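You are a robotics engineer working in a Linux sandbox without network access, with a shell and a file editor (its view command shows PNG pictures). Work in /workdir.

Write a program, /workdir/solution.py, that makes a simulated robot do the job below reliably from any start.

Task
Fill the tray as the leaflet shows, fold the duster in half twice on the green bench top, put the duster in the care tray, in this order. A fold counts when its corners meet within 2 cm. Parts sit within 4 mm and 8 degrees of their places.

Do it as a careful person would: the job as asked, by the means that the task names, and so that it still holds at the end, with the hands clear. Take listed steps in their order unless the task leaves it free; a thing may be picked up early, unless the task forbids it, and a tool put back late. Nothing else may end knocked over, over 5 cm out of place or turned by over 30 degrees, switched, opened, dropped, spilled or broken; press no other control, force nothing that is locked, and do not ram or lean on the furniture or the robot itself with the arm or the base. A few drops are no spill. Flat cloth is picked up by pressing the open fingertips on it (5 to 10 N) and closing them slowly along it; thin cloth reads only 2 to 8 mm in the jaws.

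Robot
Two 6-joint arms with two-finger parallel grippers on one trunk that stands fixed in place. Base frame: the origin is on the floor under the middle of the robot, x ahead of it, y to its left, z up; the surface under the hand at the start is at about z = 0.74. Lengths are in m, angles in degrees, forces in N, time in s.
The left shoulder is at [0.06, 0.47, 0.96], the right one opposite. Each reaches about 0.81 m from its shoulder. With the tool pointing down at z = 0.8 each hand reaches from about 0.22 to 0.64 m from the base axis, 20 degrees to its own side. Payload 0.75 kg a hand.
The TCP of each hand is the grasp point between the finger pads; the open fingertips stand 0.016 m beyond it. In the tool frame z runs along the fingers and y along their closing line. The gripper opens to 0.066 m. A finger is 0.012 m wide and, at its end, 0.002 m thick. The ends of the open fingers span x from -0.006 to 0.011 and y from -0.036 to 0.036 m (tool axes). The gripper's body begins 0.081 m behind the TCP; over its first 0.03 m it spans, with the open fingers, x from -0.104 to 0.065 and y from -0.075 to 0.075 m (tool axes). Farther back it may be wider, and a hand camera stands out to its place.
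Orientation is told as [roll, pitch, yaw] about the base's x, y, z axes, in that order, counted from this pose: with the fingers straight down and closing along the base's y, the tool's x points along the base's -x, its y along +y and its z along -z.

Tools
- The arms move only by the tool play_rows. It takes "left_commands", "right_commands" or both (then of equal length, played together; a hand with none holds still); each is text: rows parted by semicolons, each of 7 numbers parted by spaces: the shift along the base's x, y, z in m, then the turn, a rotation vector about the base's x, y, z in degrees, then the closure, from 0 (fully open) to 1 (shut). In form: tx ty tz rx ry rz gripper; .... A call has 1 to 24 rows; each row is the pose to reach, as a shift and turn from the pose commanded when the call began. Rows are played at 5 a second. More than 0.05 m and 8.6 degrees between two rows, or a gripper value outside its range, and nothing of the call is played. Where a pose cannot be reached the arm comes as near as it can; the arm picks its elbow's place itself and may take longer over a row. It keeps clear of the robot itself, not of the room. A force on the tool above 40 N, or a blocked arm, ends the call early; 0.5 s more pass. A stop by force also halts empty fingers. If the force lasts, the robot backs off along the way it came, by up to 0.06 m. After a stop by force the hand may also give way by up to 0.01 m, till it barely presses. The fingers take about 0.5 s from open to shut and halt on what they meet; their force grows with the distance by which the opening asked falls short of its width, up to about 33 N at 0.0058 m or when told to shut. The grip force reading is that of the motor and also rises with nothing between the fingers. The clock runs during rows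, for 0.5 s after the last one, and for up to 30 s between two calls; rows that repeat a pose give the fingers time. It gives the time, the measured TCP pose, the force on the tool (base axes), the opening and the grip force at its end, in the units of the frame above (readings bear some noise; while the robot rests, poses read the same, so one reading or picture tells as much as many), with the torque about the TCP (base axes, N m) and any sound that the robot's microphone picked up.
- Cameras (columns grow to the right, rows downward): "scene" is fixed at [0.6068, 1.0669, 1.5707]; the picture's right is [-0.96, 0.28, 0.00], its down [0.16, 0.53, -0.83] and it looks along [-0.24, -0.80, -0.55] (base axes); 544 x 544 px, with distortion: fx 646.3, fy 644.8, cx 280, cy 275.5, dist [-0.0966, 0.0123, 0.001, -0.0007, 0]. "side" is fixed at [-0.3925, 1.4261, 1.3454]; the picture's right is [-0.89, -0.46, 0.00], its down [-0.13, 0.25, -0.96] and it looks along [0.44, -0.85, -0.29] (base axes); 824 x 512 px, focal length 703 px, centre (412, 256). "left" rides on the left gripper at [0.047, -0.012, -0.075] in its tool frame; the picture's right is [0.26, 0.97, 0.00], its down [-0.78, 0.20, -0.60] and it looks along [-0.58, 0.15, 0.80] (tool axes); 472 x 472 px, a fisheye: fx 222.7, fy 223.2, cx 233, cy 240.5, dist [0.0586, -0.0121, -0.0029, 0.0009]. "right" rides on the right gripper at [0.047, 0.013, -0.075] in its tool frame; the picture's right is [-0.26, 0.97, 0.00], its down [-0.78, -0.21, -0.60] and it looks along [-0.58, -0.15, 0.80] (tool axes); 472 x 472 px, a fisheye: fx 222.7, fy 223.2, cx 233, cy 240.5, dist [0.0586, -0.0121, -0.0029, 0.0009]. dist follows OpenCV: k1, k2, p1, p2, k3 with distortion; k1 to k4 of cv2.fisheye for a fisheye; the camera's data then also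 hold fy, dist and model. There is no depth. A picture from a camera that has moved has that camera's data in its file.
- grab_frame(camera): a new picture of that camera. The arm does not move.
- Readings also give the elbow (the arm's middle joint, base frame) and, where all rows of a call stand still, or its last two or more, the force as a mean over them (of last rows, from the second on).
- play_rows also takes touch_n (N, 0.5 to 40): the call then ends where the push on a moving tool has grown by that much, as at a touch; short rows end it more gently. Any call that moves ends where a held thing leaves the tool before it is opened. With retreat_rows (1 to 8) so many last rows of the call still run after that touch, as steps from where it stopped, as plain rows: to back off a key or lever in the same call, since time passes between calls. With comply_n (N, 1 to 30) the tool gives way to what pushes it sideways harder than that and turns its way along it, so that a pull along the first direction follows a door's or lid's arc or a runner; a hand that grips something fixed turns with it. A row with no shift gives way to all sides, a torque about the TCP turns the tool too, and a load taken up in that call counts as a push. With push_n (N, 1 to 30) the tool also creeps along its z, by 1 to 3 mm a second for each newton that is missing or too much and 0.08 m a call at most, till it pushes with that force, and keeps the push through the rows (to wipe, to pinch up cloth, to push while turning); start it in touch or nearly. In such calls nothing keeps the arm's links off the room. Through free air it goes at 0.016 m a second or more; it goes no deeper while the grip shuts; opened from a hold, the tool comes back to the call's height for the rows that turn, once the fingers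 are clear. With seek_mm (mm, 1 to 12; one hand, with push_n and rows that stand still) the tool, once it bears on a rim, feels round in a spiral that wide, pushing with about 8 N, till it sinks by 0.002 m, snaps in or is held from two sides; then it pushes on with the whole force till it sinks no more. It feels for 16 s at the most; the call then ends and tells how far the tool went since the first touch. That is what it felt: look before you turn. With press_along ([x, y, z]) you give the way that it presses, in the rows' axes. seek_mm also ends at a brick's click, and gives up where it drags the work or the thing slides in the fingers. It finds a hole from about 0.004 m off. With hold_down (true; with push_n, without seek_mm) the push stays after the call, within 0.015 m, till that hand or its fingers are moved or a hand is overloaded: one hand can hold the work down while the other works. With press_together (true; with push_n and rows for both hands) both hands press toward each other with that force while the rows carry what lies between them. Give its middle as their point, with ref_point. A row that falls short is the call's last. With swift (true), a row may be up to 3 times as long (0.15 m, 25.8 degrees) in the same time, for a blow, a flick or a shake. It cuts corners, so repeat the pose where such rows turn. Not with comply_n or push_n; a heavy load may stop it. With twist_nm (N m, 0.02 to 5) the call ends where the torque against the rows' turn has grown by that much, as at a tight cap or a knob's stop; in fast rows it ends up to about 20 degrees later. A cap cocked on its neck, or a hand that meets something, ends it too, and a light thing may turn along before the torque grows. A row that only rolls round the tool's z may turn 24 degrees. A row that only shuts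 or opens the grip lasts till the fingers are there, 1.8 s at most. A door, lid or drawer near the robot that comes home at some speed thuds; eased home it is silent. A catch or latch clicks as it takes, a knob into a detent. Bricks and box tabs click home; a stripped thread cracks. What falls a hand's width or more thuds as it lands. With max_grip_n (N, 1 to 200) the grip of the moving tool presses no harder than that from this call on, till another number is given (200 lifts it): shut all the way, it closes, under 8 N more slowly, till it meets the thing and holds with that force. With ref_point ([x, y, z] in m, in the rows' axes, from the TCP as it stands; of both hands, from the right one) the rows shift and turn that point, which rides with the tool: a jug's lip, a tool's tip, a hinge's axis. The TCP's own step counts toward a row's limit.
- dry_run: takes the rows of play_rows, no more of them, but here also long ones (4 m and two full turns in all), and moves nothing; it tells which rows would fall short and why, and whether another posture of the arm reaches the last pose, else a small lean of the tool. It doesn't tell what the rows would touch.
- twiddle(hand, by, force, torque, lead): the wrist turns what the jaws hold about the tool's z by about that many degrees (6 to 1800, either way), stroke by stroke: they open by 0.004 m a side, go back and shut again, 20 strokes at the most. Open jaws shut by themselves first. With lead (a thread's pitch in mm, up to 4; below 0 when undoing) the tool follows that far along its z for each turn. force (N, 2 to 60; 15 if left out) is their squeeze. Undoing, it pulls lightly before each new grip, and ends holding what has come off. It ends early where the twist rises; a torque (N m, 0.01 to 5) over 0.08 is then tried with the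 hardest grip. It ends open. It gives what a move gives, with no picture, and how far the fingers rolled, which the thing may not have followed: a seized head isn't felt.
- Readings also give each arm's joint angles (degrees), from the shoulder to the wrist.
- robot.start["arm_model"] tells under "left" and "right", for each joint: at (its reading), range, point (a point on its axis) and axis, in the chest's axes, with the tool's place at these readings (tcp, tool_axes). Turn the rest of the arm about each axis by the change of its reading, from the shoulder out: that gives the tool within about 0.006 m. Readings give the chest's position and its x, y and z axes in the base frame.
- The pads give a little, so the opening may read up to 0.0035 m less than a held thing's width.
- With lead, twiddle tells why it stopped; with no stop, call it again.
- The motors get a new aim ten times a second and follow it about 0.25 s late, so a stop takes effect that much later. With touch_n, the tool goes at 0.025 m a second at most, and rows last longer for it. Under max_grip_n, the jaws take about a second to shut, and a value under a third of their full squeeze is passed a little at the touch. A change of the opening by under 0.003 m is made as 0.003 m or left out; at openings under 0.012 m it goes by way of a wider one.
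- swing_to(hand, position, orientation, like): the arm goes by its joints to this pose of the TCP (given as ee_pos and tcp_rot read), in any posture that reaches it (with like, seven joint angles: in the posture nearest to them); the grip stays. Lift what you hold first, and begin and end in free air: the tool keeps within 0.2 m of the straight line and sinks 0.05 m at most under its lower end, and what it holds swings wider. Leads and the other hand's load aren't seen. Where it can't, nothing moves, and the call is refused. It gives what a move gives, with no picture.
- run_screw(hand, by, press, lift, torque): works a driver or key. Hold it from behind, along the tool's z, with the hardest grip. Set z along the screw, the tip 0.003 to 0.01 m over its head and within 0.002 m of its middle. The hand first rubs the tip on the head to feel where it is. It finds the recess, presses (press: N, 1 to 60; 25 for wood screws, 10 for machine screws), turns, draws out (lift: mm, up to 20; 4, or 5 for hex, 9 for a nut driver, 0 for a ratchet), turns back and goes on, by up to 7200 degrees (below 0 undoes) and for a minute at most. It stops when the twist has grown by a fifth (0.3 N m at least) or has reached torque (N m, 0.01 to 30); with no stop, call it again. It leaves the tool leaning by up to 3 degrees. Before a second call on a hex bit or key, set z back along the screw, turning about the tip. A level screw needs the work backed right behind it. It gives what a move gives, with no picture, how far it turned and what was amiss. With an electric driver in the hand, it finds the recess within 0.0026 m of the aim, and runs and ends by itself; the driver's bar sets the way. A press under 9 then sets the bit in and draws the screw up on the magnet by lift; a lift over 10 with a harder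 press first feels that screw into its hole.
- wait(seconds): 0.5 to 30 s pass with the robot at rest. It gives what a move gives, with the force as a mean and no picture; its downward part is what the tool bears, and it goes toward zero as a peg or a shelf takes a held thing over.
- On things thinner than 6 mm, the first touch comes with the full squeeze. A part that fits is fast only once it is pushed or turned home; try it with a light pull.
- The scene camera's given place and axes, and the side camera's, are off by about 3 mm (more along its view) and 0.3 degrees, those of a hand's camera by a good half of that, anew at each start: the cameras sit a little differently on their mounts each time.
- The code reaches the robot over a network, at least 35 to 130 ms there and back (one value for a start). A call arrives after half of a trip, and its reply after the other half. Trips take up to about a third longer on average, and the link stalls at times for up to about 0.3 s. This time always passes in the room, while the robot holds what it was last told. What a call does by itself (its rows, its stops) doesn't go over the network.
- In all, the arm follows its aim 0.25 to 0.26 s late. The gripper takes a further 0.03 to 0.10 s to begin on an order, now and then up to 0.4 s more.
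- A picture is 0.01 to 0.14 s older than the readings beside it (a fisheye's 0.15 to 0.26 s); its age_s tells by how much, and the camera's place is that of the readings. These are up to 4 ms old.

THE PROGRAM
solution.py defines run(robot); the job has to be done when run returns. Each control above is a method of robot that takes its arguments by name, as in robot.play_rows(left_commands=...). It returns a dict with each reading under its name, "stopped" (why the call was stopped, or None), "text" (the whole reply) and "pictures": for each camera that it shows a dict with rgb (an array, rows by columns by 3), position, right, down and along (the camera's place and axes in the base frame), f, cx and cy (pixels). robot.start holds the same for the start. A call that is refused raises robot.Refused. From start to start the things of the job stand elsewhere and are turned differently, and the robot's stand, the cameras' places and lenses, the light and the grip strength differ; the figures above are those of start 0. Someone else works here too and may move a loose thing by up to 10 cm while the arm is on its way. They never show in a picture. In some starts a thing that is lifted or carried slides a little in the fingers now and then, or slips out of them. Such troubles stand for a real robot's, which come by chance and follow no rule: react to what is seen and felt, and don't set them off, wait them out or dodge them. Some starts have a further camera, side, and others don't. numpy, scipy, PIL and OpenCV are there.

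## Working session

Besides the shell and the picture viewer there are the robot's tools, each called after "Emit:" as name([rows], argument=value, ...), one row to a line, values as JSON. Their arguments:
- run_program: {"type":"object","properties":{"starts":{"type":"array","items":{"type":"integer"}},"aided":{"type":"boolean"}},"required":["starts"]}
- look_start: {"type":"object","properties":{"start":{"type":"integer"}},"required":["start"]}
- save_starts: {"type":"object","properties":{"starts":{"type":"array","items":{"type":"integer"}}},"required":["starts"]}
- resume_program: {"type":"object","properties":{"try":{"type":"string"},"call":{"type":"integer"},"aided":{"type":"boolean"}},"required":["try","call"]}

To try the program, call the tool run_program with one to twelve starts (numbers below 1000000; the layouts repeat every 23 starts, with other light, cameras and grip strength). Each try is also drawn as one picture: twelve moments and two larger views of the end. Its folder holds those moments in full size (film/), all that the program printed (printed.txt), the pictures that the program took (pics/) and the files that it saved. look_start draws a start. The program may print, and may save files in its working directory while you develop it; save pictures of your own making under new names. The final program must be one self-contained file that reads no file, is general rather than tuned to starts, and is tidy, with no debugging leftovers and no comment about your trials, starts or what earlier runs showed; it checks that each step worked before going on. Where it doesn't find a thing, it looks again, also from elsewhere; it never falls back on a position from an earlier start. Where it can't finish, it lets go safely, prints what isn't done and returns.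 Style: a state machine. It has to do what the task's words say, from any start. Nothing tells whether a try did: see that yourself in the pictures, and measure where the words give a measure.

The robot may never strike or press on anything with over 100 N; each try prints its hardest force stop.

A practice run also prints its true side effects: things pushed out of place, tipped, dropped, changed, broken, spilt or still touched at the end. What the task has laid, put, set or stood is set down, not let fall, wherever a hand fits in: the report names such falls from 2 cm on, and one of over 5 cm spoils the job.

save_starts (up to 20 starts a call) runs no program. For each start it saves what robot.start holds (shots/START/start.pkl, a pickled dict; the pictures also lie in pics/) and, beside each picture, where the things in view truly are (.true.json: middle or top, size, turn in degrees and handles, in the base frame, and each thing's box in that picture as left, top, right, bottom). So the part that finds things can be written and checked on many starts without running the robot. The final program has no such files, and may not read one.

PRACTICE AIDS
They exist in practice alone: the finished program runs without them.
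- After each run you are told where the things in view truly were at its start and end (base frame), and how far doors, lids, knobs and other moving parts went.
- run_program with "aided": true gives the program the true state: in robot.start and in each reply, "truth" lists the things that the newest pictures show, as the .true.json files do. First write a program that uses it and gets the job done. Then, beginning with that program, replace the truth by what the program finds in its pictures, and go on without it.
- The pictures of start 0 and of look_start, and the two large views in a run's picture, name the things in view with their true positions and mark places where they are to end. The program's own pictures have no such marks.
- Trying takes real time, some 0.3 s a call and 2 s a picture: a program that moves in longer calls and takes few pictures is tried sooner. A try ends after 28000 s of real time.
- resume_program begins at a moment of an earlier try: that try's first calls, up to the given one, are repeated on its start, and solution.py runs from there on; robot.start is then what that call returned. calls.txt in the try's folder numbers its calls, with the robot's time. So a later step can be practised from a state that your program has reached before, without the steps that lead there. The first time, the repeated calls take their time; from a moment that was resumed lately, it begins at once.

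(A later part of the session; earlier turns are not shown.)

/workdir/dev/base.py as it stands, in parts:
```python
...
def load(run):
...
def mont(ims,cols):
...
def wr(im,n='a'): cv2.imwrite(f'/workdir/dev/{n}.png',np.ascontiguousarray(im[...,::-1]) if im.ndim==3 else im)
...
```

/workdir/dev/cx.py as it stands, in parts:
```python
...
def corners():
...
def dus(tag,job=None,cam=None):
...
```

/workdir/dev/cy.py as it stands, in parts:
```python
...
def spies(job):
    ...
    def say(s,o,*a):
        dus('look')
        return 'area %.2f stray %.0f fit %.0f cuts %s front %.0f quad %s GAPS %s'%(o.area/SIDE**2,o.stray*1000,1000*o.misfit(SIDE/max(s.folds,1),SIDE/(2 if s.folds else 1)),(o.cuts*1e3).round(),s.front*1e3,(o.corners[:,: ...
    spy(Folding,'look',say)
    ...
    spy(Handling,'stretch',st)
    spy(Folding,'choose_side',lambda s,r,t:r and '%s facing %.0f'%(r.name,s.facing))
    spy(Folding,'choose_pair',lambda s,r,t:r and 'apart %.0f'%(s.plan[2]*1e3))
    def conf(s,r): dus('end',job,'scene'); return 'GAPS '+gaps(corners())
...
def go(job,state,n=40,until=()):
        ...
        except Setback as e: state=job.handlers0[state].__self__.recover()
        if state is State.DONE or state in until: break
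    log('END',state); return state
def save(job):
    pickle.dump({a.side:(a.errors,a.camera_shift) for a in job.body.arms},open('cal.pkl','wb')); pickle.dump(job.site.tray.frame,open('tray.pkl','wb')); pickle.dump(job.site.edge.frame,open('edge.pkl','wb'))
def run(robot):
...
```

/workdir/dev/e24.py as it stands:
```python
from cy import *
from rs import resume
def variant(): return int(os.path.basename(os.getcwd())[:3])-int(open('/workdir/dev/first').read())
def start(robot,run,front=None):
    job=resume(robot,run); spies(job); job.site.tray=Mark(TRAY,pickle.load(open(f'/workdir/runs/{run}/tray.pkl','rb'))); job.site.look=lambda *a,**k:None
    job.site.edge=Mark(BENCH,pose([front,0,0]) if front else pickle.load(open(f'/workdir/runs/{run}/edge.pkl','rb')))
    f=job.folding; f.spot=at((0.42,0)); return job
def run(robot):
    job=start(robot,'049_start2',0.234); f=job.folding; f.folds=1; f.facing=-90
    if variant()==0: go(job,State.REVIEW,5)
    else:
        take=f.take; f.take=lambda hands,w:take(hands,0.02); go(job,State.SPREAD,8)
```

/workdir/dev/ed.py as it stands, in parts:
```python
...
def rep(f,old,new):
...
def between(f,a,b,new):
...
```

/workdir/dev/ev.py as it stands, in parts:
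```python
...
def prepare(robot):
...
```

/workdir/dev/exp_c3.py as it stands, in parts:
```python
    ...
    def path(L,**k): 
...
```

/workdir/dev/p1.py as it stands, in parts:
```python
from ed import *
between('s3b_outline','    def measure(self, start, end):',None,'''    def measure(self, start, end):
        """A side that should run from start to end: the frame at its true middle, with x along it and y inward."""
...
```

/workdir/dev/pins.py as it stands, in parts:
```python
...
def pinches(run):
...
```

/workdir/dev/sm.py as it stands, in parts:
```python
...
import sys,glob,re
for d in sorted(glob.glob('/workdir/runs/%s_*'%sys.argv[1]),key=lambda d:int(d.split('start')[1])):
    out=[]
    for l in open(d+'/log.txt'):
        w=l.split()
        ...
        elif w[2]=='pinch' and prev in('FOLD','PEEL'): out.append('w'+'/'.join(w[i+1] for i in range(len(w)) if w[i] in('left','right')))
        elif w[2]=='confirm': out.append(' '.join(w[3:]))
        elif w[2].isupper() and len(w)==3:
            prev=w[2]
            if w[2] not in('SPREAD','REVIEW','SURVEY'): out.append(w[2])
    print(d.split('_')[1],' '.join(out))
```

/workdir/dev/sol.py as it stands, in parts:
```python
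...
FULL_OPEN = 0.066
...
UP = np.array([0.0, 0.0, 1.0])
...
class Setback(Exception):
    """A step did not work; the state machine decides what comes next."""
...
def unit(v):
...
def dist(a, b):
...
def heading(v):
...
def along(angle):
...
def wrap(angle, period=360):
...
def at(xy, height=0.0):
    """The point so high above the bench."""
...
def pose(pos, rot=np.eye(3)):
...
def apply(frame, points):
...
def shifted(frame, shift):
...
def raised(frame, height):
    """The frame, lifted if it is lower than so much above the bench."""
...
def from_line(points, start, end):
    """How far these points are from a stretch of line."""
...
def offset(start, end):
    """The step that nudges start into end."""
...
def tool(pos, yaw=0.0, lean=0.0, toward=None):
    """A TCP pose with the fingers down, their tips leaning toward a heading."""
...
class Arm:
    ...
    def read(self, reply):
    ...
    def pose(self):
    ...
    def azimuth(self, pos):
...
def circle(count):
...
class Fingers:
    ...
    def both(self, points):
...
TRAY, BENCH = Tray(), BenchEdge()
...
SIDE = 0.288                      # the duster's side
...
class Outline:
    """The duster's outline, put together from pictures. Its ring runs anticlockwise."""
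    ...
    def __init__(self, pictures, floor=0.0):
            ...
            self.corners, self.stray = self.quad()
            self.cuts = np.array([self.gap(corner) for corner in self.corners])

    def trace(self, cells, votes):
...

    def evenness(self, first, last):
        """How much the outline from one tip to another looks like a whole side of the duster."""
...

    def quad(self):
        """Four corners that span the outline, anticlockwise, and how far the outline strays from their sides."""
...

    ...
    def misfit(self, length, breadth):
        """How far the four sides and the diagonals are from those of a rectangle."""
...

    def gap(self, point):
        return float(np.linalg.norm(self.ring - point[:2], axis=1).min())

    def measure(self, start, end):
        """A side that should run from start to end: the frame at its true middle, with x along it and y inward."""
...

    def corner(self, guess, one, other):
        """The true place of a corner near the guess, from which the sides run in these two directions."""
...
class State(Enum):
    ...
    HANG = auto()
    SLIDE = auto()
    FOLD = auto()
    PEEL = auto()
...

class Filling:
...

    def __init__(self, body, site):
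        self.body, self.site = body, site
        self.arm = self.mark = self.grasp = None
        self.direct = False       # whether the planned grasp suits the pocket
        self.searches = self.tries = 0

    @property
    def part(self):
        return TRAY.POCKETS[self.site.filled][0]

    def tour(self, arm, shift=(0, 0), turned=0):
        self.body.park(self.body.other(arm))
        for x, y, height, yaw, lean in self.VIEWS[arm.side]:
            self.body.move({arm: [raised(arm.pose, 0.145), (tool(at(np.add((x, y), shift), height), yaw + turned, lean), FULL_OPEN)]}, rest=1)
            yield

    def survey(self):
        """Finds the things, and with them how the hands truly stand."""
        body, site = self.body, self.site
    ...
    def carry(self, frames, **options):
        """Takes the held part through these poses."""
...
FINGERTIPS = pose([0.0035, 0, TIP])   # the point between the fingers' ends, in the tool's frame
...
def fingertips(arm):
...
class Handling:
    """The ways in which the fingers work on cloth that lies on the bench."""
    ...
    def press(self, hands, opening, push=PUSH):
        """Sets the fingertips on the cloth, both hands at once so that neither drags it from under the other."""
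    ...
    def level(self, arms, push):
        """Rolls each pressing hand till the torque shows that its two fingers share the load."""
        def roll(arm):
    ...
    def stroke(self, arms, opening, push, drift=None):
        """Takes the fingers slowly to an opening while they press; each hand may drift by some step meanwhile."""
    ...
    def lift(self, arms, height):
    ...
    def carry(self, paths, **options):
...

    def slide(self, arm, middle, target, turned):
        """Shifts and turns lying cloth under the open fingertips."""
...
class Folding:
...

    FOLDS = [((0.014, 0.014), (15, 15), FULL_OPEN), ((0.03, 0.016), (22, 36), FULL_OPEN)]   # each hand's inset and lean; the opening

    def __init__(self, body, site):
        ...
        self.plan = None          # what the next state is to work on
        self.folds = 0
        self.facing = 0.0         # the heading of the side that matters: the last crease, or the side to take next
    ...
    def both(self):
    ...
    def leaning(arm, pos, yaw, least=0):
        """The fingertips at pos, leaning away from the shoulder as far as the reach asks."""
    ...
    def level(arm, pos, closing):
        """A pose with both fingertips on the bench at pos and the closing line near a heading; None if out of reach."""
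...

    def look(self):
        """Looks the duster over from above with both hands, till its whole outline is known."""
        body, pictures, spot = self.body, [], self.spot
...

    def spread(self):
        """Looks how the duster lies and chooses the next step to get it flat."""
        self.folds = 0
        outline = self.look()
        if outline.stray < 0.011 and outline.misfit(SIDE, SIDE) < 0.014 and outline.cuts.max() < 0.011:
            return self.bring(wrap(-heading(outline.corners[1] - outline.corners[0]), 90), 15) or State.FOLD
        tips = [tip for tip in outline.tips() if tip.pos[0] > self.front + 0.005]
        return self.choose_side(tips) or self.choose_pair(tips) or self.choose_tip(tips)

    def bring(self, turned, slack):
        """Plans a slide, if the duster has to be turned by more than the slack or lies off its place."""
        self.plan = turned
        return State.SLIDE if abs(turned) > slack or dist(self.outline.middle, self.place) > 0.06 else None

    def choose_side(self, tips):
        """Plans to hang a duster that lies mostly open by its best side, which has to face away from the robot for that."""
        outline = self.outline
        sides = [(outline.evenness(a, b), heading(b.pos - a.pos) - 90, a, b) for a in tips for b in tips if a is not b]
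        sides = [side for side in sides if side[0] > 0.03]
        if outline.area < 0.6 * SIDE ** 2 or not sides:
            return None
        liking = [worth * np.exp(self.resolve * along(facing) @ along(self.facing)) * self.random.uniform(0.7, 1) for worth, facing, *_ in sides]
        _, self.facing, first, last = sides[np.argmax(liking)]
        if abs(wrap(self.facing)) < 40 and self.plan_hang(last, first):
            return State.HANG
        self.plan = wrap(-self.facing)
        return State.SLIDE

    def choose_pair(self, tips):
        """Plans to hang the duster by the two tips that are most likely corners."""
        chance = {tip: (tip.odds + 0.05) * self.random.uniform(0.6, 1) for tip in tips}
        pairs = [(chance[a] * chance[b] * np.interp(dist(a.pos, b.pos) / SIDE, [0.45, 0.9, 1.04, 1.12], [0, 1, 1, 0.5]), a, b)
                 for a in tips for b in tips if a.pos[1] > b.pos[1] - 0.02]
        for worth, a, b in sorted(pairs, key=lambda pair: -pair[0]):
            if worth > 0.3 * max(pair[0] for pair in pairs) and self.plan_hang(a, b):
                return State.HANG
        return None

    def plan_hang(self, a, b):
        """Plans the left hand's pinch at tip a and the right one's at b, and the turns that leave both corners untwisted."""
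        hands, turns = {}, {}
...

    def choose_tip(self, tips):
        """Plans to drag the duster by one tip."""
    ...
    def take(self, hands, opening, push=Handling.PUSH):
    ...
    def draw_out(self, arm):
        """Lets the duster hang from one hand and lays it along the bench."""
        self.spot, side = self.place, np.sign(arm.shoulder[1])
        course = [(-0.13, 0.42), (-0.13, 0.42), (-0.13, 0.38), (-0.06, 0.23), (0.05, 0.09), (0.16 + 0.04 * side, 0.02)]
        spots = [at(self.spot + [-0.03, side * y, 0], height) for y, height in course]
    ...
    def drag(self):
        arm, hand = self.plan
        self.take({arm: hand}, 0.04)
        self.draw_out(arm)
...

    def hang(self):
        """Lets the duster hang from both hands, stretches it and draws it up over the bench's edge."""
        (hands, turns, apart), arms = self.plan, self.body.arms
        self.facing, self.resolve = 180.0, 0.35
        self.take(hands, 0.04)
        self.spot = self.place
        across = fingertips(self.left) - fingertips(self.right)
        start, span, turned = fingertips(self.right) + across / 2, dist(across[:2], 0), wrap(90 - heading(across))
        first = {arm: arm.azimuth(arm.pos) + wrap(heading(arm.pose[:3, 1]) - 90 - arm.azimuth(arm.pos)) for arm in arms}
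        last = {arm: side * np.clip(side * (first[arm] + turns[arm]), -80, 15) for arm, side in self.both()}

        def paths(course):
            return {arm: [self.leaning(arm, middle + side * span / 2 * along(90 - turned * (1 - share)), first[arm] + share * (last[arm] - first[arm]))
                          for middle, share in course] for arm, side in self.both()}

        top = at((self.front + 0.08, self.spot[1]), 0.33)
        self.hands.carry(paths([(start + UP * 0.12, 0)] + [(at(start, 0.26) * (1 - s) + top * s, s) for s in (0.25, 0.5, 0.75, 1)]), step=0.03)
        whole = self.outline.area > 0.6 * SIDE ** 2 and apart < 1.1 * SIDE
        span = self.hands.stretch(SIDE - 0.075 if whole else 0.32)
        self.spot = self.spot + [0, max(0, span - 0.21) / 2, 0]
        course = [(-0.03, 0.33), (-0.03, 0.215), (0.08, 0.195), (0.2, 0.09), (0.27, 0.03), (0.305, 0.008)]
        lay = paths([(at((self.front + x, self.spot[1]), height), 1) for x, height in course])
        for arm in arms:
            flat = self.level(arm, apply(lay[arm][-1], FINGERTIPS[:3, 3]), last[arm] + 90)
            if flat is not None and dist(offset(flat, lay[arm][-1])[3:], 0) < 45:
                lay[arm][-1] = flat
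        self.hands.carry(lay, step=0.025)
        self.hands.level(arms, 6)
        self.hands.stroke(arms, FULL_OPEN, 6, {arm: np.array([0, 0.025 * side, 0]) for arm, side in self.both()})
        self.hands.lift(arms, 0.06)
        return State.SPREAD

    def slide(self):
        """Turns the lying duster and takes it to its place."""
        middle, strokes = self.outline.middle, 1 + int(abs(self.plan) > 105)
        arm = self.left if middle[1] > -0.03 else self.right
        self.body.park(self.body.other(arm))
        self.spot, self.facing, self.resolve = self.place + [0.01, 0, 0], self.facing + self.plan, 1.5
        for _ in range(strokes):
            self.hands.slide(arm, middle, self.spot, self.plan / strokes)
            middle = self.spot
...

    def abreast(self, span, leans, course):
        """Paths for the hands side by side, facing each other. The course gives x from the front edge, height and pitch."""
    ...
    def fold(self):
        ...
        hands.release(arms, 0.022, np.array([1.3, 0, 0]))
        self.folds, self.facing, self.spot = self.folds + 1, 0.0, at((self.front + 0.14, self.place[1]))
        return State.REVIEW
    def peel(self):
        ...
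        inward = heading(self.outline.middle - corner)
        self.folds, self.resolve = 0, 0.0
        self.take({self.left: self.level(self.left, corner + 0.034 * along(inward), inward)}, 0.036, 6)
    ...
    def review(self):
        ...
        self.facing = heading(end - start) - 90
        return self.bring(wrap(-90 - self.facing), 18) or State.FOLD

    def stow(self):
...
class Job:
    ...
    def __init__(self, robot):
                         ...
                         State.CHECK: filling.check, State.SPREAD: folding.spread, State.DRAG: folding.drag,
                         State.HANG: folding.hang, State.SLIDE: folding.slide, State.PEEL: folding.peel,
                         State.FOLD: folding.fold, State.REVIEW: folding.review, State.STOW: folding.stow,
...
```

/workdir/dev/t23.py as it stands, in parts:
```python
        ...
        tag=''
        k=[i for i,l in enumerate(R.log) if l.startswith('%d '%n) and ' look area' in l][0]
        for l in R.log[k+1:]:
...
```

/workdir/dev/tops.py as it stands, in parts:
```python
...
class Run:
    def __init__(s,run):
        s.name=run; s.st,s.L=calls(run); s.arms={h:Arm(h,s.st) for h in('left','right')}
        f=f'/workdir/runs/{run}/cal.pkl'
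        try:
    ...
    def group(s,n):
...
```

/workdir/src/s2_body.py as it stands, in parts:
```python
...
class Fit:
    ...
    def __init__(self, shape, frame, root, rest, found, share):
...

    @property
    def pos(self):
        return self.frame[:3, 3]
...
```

```bash
cd /workdir/dev && cat > fs.py <<'E'
"""fs.py runs.. -> signed errors of the folds"""
import sys,glob,re,numpy as np
def C(l):
    m=re.findall(r'\((-?\d+) (-?\d+) (\d+)\)',l); return np.array(m,float) if len(m)==4 else None
for r in sys.argv[1:]:
  for d in sorted(glob.glob('/workdir/runs/%s_*'%r),key=lambda d:int(d.split('start')[1])):
    try: L=open(d+'/log.txt').read().splitlines()
    except: continue
    last=None; pend=None; w=''
    for l in L:
        if 'TRUE look' in l and C(l) is not None: last=C(l)
        elif l.endswith(' FOLD') and last is not None: pend=last; w=''
        elif ' pinch ' in l and pend is not None: t=l.split(); w+='/'.join(t[i+1] for i in range(len(t)) if t[i] in('left','right'))
        elif 'SETBACK' in l: pend=None
        elif ' look area' in l and pend is not None:
            b,c=pend,last; pend=None; t=l.split(); seen='s%s f%s'%(t[6],t[8]); tag='%s:%s'%(d[14:].replace('_start','s'),t[0])
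            D=np.linalg.norm(b[:,None,:2]-b[:,:2],axis=2)
            o=np.argsort(b[:,0]); near,far=o[:2],o[2:]
            if (D+np.eye(4)*999).min()>100:
                nr,nl=near[np.argsort(b[near,1])]; fr,fl=far[np.argsort(b[far,1])]
                print(tag,'F1',w,seen,'shear %+.0f sides L%.0f R%.0f N%.0f F%.0f z%.0f | far-near L(%+.0f %+.0f) R(%+.0f %+.0f)'%((D[nr,fl]-D[nl,fr])/1.414,D[nl,fl],D[nr,fr],D[nl,nr],D[fl,fr],b[:,2].max()-741,*(c[fl]-c[nl])[:2],*(c[fr]-c[nr])[:2]))
                top={nl,nr}
            else:
                try: on,of=[[i for i in s if i in top][0] for s in(near,far)]; i_n,i_f=[[i for i in s if i not in top][0] for s in(near,far)]
                except Exception: on,i_n=near; of,i_f=far
                G=np.linalg.norm(c[:,None]-c,axis=2).max()
                print(tag,'   F2',w,seen,'in: inner-outer N(%+.0f %+.0f) F(%+.0f %+.0f) | out N(%+.0f %+.0f) F(%+.0f %+.0f) outer far-near(%+.0f %+.0f) WORST %.0f'%(*(b[i_n]-b[on])[:2],*((b[i_f]-b[of])[:2]*[-1,1]),*(c[i_n]-c[on])[:2],*(c[i_f]-c[of])[:2],*(c[of]-c[on])[:2],G))
E
python3 fs.py 040 041 042 043 044 045 046 047 048 049 067
```

```text
048s12:33 F1 1.9/2.4 s6 f14 shear +5 sides L285 R282 N288 F262 z0 | far-near L(-2 +4) R(-2 +12)
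048s12:81    F2 2.4/2.4 s16 f19 in: inner-outer N(+9 +3) F(-4 +3) | out N(-13 -21) F(-19 -10) outer far-near(+1 -7) WORST 28
049s2:223 F1 2.2/12.2 s4 f12 shear +6 sides L279 R286 N286 F286 z5 | far-near L(-3 -1) R(+3 -4)
049s2:264    F2 8.1/2.7 s33 f49 in: inner-outer N(-3 -4) F(+1 +4) | out N(-29 -42) F(-39 -57) outer far-near(+13 +10) WORST 69
049s4:323 F1 2.1/2.1 s4 f13 shear -22 sides L293 R278 N282 F278 z6 | far-near L(+16 -2) R(-7 -7)
049s7:259 F1 1.6/2.2 s8 f15 shear +8 sides L269 R290 N291 F290 z6 | far-near L(-1 +7) R(-1 +6)
049s7:309    F2 3.0/2.2 s14 f19 in: inner-outer N(+6 +2) F(-8 +2) | out N(-1 +1) F(-25 -12) outer far-near(+14 -7) WORST 28
049s8:195 F1 2.0/2.2 s14 f17 shear +23 sides L290 R286 N272 F281 z0 | far-near L(+21 +26) R(-1 +14)
049s8:239    F2 2.5/2.7 s9 f27 in: inner-outer N(+14 +2) F(-27 -20) | out N(-1 -16) F(-33 -33) outer far-near(+31 +18) WORST 47
049s9:307 F1 2.0/2.6 s19 f22 shear -23 sides L247 R287 N287 F282 z11 | far-near L(-11 -19) R(+0 -14)
067s0:717 F1 1.6/1.8 s13 f28 shear +13 sides L288 R284 N285 F285 z6 | far-near L(+7 +14) R(-6 +14)
067s8:794 F1 2.2/2.5 s9 f21 shear -4 sides L285 R294 N293 F260 z1 | far-near L(+12 +9) R(-4 +11)
067s8:841    F2 2.7/2.7 s13 f18 in: inner-outer N(+10 +5) F(-10 -10) | out N(-1 -5) F(-14 -13) outer far-near(+0 -5) WORST 23
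```

```bash
cd /workdir/dev && cat > t33.py <<'E'
from tops import *
import glob,os
out=[]
for d in sorted(glob.glob('/workdir/runs/04[4-9]_*')+glob.glob('/workdir/runs/067_*')):
    try:
        L=open(d+'/log.txt').read().splitlines()
        ns=[int(l.split()[0]) for l in L if ' look area' in l and float(l.split()[4])>0.88]
        if not ns or not os.path.exists(d+'/cal.pkl'): continue
        R=Run(os.path.basename(d))
    except Exception as e: continue
    for n in ns:
        P=R.group(n); o=Outline(P); c=[p.corners for p in P if p.corners is not None]
        if not c or o.stray>0.5: continue
        for i,q in enumerate(o.corners):
            a,b=unit(o.corners[(i+1)%4]-q),unit(o.corners[i-1]-q); loc=o.corner(q,a,b); t=min(c[0],key=lambda x:dist(x[:2],q[:2]))
            im,px=top(P,q+0.015*(a+b),0.04,0.0008); cv2.circle(im,px(t),2,(0,0,255),-1)
            out.append((R.name,n,i,o.cuts[i],loc is not None and o.gap(loc),dist(t[:2],(q if loc is None else loc)[:2]),t[2]-0.741,im))
pickle.dump(out,open('/tmp/corn.pkl','wb')); print(len(out))
out.sort(key=lambda r:-r[5]); ims=[]
for r in out[:96]:
    im=r[-1]; cv2.putText(im,'c%.0f l%.0f'%(r[3]*1e3,r[4]*1e3),(2,12),0,0.42,(0,0,0),1); cv2.putText(im,'t%.0f z%.0f'%(r[5]*1e3,r[6]*1e3),(2,95),0,0.42,(0,0,160),1); ims.append(im)
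wr(mont(ims,12))
print(np.percentile([r[3]*1e3 for r in out if r[5]<0.008],[50,90,99]),np.percentile([r[4]*1e3 for r in out if r[5]<0.008],[50,90,99]),sum(r[5]<0.008 for r in out))
E
timeout 550 python3 t33.py
```

```text
112
[ 4.0161  9.413  11.7769] [3.278  5.4735 6.1855] 55
```

View /workdir/dev/a.png

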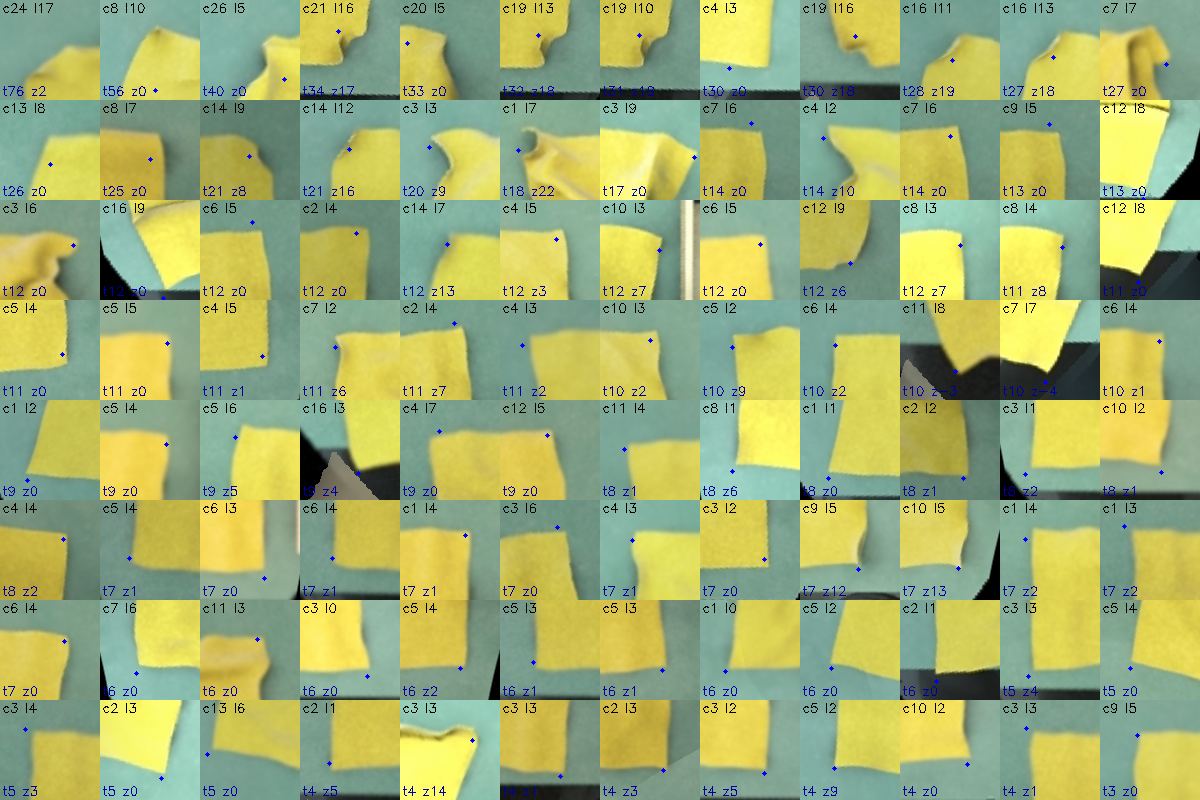

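```bash
cd /workdir/dev && cat > t34.py <<'E'
from tops import *
import glob,os
for d in sorted(glob.glob('/workdir/runs/04[4-9]_*')+glob.glob('/workdir/runs/067_*')):
    try:
        L=open(d+'/log.txt').read().splitlines()
        ns=[int(l.split()[0]) for l in L if ' look area' in l and float(l.split()[4])>0.96]
        if not ns or not os.path.exists(d+'/cal.pkl'): continue
        R=Run(os.path.basename(d))
    except Exception as e: continue
    for n in ns:
        P=R.group(n); o=Outline(P); c=[p.corners for p in P if p.corners is not None]
        if not c or o.stray>0.5: continue
        loc=[o.corner(q,unit(o.corners[(i+1)%4]-q),unit(o.corners[i-1]-q)) for i,q in enumerate(o.corners)]
        t=np.array([min(c[0],key=lambda x:dist(x[:2],q[:2])) for q in o.corners])
        def f(c):
            if any(x is None for x in c): return '-'
            c=np.array(c)[:,:2]*1e3; return '%+3.0f '%((dist(c[0],c[2])-dist(c[1],c[3]))/1.414)+' '.join('%.0f'%dist(c[i],c[i-1]) for i in range(4))
        print(R.name[:3],R.name[9:],n,'true',f(t),'| quad',f(o.corners),'| local',f(loc),'stray %.0f'%(o.stray*1e3))
E
timeout 550 python3 t34.py
```

```text
049 1 236 true -41 275 282 267 274 | quad -28 290 284 293 281 | local -23 283 288 278 289 stray 12
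049 1 279 true -38 273 284 266 279 | quad -22 295 282 290 287 | local -19 284 291 278 294 stray 12
049 10 298 true  +9 277 285 277 273 | quad  +1 285 293 286 281 | local  +3 283 288 275 282 stray 14
049 10 330 true  +7 281 288 283 284 | quad  +7 290 295 294 291 | local  +3 288 291 293 290 stray 6
049 2 194 true  +6 286 286 286 279 | quad  +6 295 291 297 287 | local  +6 292 291 292 284 stray 5
049 4 294 true -22 282 278 278 293 | quad -11 291 284 291 294 | local -13 287 286 290 296 stray 9
049 7 234 true  +8 291 290 290 269 | quad +14 290 293 294 276 | local  +4 292 293 291 278 stray 11
049 8 164 true +23 272 286 281 290 | quad +18 288 287 285 288 | local +15 282 289 286 293 stray 9
049 9 279 true -23 287 287 282 247 | quad -14 289 296 301 277 | local -10 288 294 295 272 stray 9
067 0 686 true +13 285 284 285 288 | quad +14 284 285 293 295 | local +10 288 288 292 294 stray 6
067 8 703 true  +6 292 259 285 293 | quad  +0 294 272 296 296 | local  +0 296 276 294 295 stray 6
067 8 765 true  -4 293 294 260 285 | quad  -1 299 294 279 290 | local  +1 295 294 280 292 stray 7
067 8 987 true  +3 270 251 232 289 | quad  -3 296 291 285 289 | local  +4 289 291 261 292 stray 18
067 8 1029 true +24 269 284 286 272 | quad  +5 295 288 294 294 | local  +6 290 290 294 294 stray 14
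067 8 1087 true -23 268 273 285 285 | quad  -9 290 293 295 293 | local -11 279 295 293 293 stray 15
067 8 1164 true -22 267 272 286 283 | quad -11 292 293 296 287 | local  -9 284 293 291 290 stray 16
```

```bash
cd /workdir/dev && python3 - <<'E'
from ed import *
between('s3b_outline','    def evenness(','    def quad(','''    def bow(self, one, other):
        """How far the outline strays from a straight line between two tips."""
        ring, steps = np.roll(self.ring, -one.index, axis=0), (other.index - one.index) % len(self.ring)
        return min(from_line(part, ring[0], ring[steps]).max() for part in (ring[:steps + 1], ring[steps:]))

''')
rep('s3b_outline','''            self.cuts = np.array([self.gap(corner) for corner in self.corners])
''','')
between('s3b_outline','    def gap(','    def measure(','''    def cuts(self):
        """For each corner: how much of it is missing, as when it stands up."""
        ahead, behind = (unit(np.roll(self.corners, n, axis=0) - self.corners) for n in (-1, 1))
        true = [self.corner(*corner) for corner in zip(self.corners, ahead, behind)]
        return np.array([0.03 if corner is None else np.linalg.norm(self.ring - corner[:2], axis=1).min() for corner in true])

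''')
between('s5_cloth','    def __init__(self, body, site):','    @property\n    def place','''    def __init__(self, body, site):
        self.body, self.site, self.hands = body, site, Handling(body)
        self.left, self.right = body.arms
        self.outline = self.spot = None
        self.edges = []           # sightings of the bench's front edge
        self.plan = None          # what the next state is to work on
        self.held = []            # where the hands let go of the duster after the last hang
        self.smoothed = False
        self.folds = 0
        self.facing = 0.0         # the heading of the last crease's side
        self.random = np.random.default_rng(0)

    @property
    def front(self):
        """The x of the bench's front edge."""
        return float(np.median(self.edges))

''')
rep('s5_cloth','''    def look(self):
''','''    def find_front(self):
        """Has both hands look down on the bench's front edge."""
        for x, yaw in ((0.3, 10), (0.35, 40), (0.27, -20), (0.4, 0)):
            self.body.go({arm: [raised(arm.pose, 0.15), (tool(at((x, 0.17 * side), 0.2), -yaw * side), FULL_OPEN)] for arm, side in self.both()}, rest=2)
            self.edges += [x for arm in self.body.arms for x in [self.body.picture(arm).find_bench_edge()] if x is not None]
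            if len(self.edges) > 1:
                return
        raise Setback("the bench's edge was not found")

    def look(self):
''')
between('s5_cloth','    def spread(self):','    def choose_tip(','''    def spread(self):
        """Looks how the duster lies and chooses the next step to get it flat."""
        if not self.edges:
            self.find_front()
        self.folds = 0
        outline = self.look()
        smoothed, self.smoothed = self.smoothed, False
        if outline.area > 0.9 * SIDE ** 2 and outline.misfit(SIDE, SIDE) < 0.015 and outline.stray < 0.02:
            cuts, askew = outline.cuts(), wrap(heading(outline.corners[1] - outline.corners[0]), 90)
            if cuts.max() < 0.009 and outline.stray < 0.012 and abs(askew) < 25 and dist(outline.middle, self.place) < 0.07:
                return State.FOLD
            if cuts.max() >= 0.009 and not smoothed:
                self.plan = outline.corners[cuts.argmax()]
                return State.SMOOTH
        tips = [tip for tip in outline.tips() if tip.pos[0] > self.front - 0.005]
        return self.choose_pair(tips) or self.choose_tip(tips)

    def choose_pair(self, tips):
        """Plans to hang the duster by the two tips that are most likely neighbouring corners, and not by the same two again."""
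        chance = {tip: (tip.odds + 0.08) * self.random.uniform(0.7, 1) for tip in tips}
        again = {tip: any(dist(tip.pos, spot) < 0.08 for spot in self.held) for tip in tips}
        across = 0.5 if self.outline.area < 0.4 * SIDE ** 2 else 0
        pairs = [(chance[a] * chance[b] * np.interp(dist(a.pos, b.pos) / SIDE, [0.45, 0.85, 1.05, 1.15], [0, 1, 1, across])
                  * (0.03 if again[a] and again[b] else 1), a, b) for a in tips for b in tips if 20 < heading(a.pos - b.pos) < 160]
        for worth, a, b in sorted(pairs, key=lambda pair: -pair[0]):
            hands = {self.left: self.corner_pinch(self.left, a, b), self.right: self.corner_pinch(self.right, b, a)}
            if worth > 0.015 and all(hands.values()):
                whole = self.outline.area > 0.6 * SIDE ** 2 or (self.outline.bow(a, b) < 0.015 and 0.9 < dist(a.pos, b.pos) / SIDE < 1.05)
                beyond = np.cross(self.outline.middle - b.pos, unit(a.pos - b.pos))[2] > 0.04
                self.plan = hands, SIDE - 0.075 if whole else 0.32, beyond
                return State.HANG
        return None

    def corner_pinch(self, arm, tip, other):
        """The pose for a pinch at a tip, and the turn that leaves it untwisted on the way to the other; None if out of reach."""
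        half = np.sign(wrap(tip.inward - heading(other.pos - tip.pos))) * min(tip.angles[1] / 2, 45)
        edge = tip.inward - half
        spot = tip.pos + (0.029 * along(edge) + 0.011 * along(edge + 2 * half) if abs(half) > 32 else 0.028 * along(tip.inward))
        hand = self.level(arm, spot, edge if abs(half) > 32 else tip.inward)
        return None if hand is None or spot[0] < self.front + 0.012 else (hand, wrap(-90 * np.sign(arm.shoulder[1]) - edge))

''')
rep('s5_cloth','''        self.spot, side = self.place, np.sign(arm.shoulder[1])
''','''        self.spot, self.held, side = self.place, [], np.sign(arm.shoulder[1])
''')
rep('s5_cloth','self.take({arm: hand}, 0.04)','self.take({arm: hand}, 0.04, 7)')
between('s5_cloth','    def hang(self):','    def abreast(','''    def hang(self):
        """Lets the duster hang from both hands, stretches it, and lays it down on the side of the hands where it lay."""
        (pinches, most, beyond), arms = self.plan, self.body.arms
        self.take({arm: pinches[arm][0] for arm in arms}, 0.04, 10 if self.outline.area > 0.6 * SIDE ** 2 else 6)
        self.spot = self.place
        across = fingertips(self.left) - fingertips(self.right)
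        start, span, turned = fingertips(self.right) + across / 2, dist(across[:2], 0), wrap(90 - heading(across))
        first = {arm: arm.azimuth(arm.pos) + wrap(heading(arm.pose[:3, 1]) - 90 - arm.azimuth(arm.pos)) for arm in arms}
        last = {arm: side * np.clip(side * (first[arm] + pinches[arm][1]), -80, 15) for arm, side in self.both()}

        def paths(course):
            return {arm: [self.leaning(arm, middle + side * span / 2 * along(90 - turned * (1 - share)), first[arm] + share * (last[arm] - first[arm]))
                          for middle, share in course] for arm, side in self.both()}

        span = min(span, most)
        top = at((self.front + (0.2 if beyond else 0.08), self.spot[1]), 0.33)
        self.hands.carry(paths([(start + UP * 0.12, 0)] + [(at(start, 0.26) * (1 - s) + top * s, s) for s in (0.25, 0.5, 0.75, 1)]), step=0.03)
        span = self.hands.stretch(most)
        self.spot = self.spot + [0, max(0, span - 0.21) / 2, 0]
        lay = paths([(at((self.front + x, self.spot[1]), height), 1) for x, height in (self.LAY_BACK if beyond else self.LAY_FORTH)])
        for arm in arms:
            flat = self.level(arm, apply(lay[arm][-1], FINGERTIPS[:3, 3]), last[arm] + 90)
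            if flat is not None and dist(offset(flat, lay[arm][-1])[3:], 0) < 45:
                lay[arm][-1] = flat
        self.hands.carry(lay, step=0.025)
        self.held = [fingertips(arm) for arm in arms]
        self.hands.level(arms, 6)
        self.hands.stroke(arms, FULL_OPEN, 6, {arm: np.array([0, 0.025 * side, 0]) for arm, side in self.both()})
        self.hands.lift(arms, 0.06)
        return State.SPREAD

    def smooth(self):
        """Brushes a corner that stands up outward."""
        inward = heading(self.outline.middle - self.plan)
        arm = self.left if self.plan[1] > self.outline.middle[1] else self.right
        hand = self.level(arm, self.plan + 0.042 * along(inward), inward)
        self.smoothed = True
        if hand is not None:
            self.hands.brush(arm, hand, -0.012 * along(inward))
        return State.SPREAD

    def slide(self):
        """Turns the folded duster and takes it to its place."""
        middle = self.outline.middle
        arm = self.left if middle[1] > -0.03 else self.right
        self.body.park(self.body.other(arm))
        self.spot, self.facing = self.place + [0.01, 0, 0], self.facing + self.plan
        self.hands.slide(arm, middle, self.spot, self.plan)
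        return State.REVIEW

''')
rep('s5_cloth','''        return self.bring(wrap(-90 - self.facing), 18) or State.FOLD
''','''        self.plan = np.clip(wrap(-90 - self.facing), -105, 105)
        return State.SLIDE if abs(self.plan) > 18 or dist(outline.middle, self.place) > 0.06 else State.FOLD
''')
rep('s5_cloth','self.folds, self.resolve = 0, 0.0','self.folds = 0')
rep('s5_cloth','''        self.folds, self.facing, self.spot = self.folds + 1, 0.0, at((self.front + 0.14, self.place[1]))''','''        self.folds, self.facing, self.spot, self.held = self.folds + 1, 0.0, at((self.front + 0.14, self.place[1])), []''')
rep('s5_cloth','''    FOLDS = [''','''    # The fingertips' ways for laying the hanging duster down: x from the front edge, and height.
    LAY_FORTH = [(-0.03, 0.33), (-0.03, 0.215), (0.08, 0.195), (0.2, 0.09), (0.27, 0.03), (0.305, 0.008)]
    LAY_BACK = [(0.34, 0.32), (0.345, 0.29), (0.29, 0.25), (0.2, 0.175), (0.11, 0.085), (0.055, 0.03), (0.028, 0.008)]
    FOLDS = [''')
rep('s4b_handling','''    def slide(self, arm''','''    def brush(self, arm, hand, drift):
        """Opens the fingers just above the cloth, while the hand drifts by some step."""
        self.press({arm: hand}, 0.012, 6)
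        clear = shifted(arm.pose, UP * 0.005)
        self.body.come_down(arm, clear, within=0.0015, tries=4)
        self.body.play({arm: [(shifted(arm.reading, share * drift), 0.012 + share * 0.054) for share in (0.25, 0.5, 0.75, 1, 1)]})
        self.lift([arm], 0.06)

    def slide(self, arm''')
rep('s4_parts','    SLIDE = auto()\n','    SMOOTH = auto()\n    SLIDE = auto()\n')
rep('s9_main','State.SLIDE: folding.slide,','State.SMOOTH: folding.smooth, State.SLIDE: folding.slide,')
s=open('cy.py').read()
s=s.replace("(o.cuts*1e3).round()","(o.cuts()*1e3).round()")
s=s.replace("""    spy(Folding,'choose_side',lambda s,r,t:r and '%s facing %.0f'%(r.name,s.facing))\n""","").replace("r and 'apart %.0f'%(s.plan[2]*1e3)","r and 'most %.0f %s'%(s.plan[1]*1e3,'back' if s.plan[2] else 'forth')")
s=s.replace("pickle.dump(job.site.edge.frame,open('edge.pkl','wb'))","pickle.dump(job.folding.edges,open('edge.pkl','wb'))")
s=s.replace("        if state is State.DONE or state in until: break","        if state is State.DONE or state in until or (ev.REC.clock>END[0] and state in(State.SPREAD,State.PEEL)): break").replace("def go(","END=[9999]\ndef go(")
open('cy.py','w').write(s)
open('e28.py','w').write('''from cy import *
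def run(robot):
    job=prepare(robot); spies(job); job.handlers[State.SURVEY](); clear(job); f=job.folding; b=job.body; f.find_front(); save(job); log('front',f.edges); END[0]=640
    s0=Handling.stretch
    def stretch(s,most):
        r=s0(s,most)
        if f.outline.area>0.9*SIDE**2 and fingertips(b.left)[2]<0.95:
            b.call('wait',seconds=4); dus('waited',job,'scene')
            b.shift({a:[UP*h for h in (0.04,0,0.04,0,0.04,0,0,0)] for a in b.arms}); dus('shaken',job,'scene')
        return r
    Handling.stretch=stretch
    state=State.SPREAD
    while ev.REC.clock<END[0]:
        state=go(job,state,60,[State.STOW])
        if state is State.STOW: state=State.PEEL
''')
s=open('sm.py').read().replace("        elif w[2]=='confirm'","        elif w[2]=='choose_pair': out.append(w[5][0]+('' if w[4]=='320' else '='))\n        elif w[2]=='confirm'").replace("not in('SPREAD','REVIEW','SURVEY')","not in('SPREAD','REVIEW','SURVEY','HANG')")
open('sm.py','w').write(s)
E
grep -n "def come_down" -A16 ../src/s2_body.py; ./build.sh; ./use.sh e28; python3 -c "import e28"; python3 -m pyflakes sol.py 2>/dev/null | head; cat > t35.py <<'E'
from tops import *
import types
for a in sys.argv[1:]:
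    R=Run(a.replace('s','_start')); out=[]
    job=Job(types.SimpleNamespace(start=R.st)); f=job.folding; f.edges=[0.23]; job.site.tray=Mark(TRAY,pickle.load(open(f'/workdir/runs/{R.name}/tray.pkl','rb')))
    for n in R.looks()[:12]:
        f.outline=o=Outline(R.group(n)); f.look=lambda:o; s=f.spread(); out.append('%d:%s%s'%(n,s.name[:4],(' %.0f %s'%(f.plan[1]*1e3,f.plan[2])) if s is State.HANG else ''))
    print(a,out)
E
python3 t35.py 067s0 067s8
```

```text
439:    def come_down(self, arm, target, within=0.0008, tries=6):
440-        """Comes to the target from above, and again till it is hit.
441-
442-        Friction leaves the same rest each time if every joint comes from the same side."""
443-        out = along(arm.azimuth(arm.pos))
444-        aside = np.r_[0.006 * out + 0.006 * np.cross(UP, out), -2.5 * out + 3 * UP]
445-        for attempt in range(tries):
446-            miss = offset(arm.pose, target)
447-            if attempt and dist(miss[:2], 0) < within + 0.0001 * attempt and abs(miss[2]) < 0.0025:
448-                break
449-            miss = offset(arm.reading, arm.as_read(target, arm.joints)[0]) * (0.8 if attempt > 1 else 1)
450-            course = [(0.6, 0.024), (1, 0.036), (1, 0.036), (0.6, 0.03), (0.25, 0.024), (0, 0.018), (0, 0.012), (0, 0.008), (0, 0.004), (0, 0)]
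451-            first = max(1, int(np.ceil(max(dist(miss[:3], 0) / 0.02, dist(miss[3:], 0) / 4))))
452-            rows = [np.r_[0, 0, rise, 0, 0, 0] + aside * share + miss for share, rise in course]
453-            stop = self.shift({arm: [rows[0] * (i + 1) / first for i in range(first)] + rows[1:]})
454-            if stop:
455-                raise Setback(stop)
067s0 ['347:DRAG', '370:HANG 320 False', '395:HANG 213 True', '419:HANG 213 True', '445:HANG 213 True', '470:HANG 213 True', '498:HANG 213 True', '526:HANG 320 True', '558:HANG 320 True', '582:HANG 320 True', '619:HANG 213 True', '657:HANG 213 False']
067s8 ['591:DRAG', '614:HANG 320 True', '646:HANG 213 True', '676:HANG 213 False', '703:HANG 213 True', '738:HANG 213 True', '765:FOLD', '794:HANG 213 True', '811:DRAG', '841:HANG 320 False', '863:HANG 320 True', '893:HANG 320 True']
```

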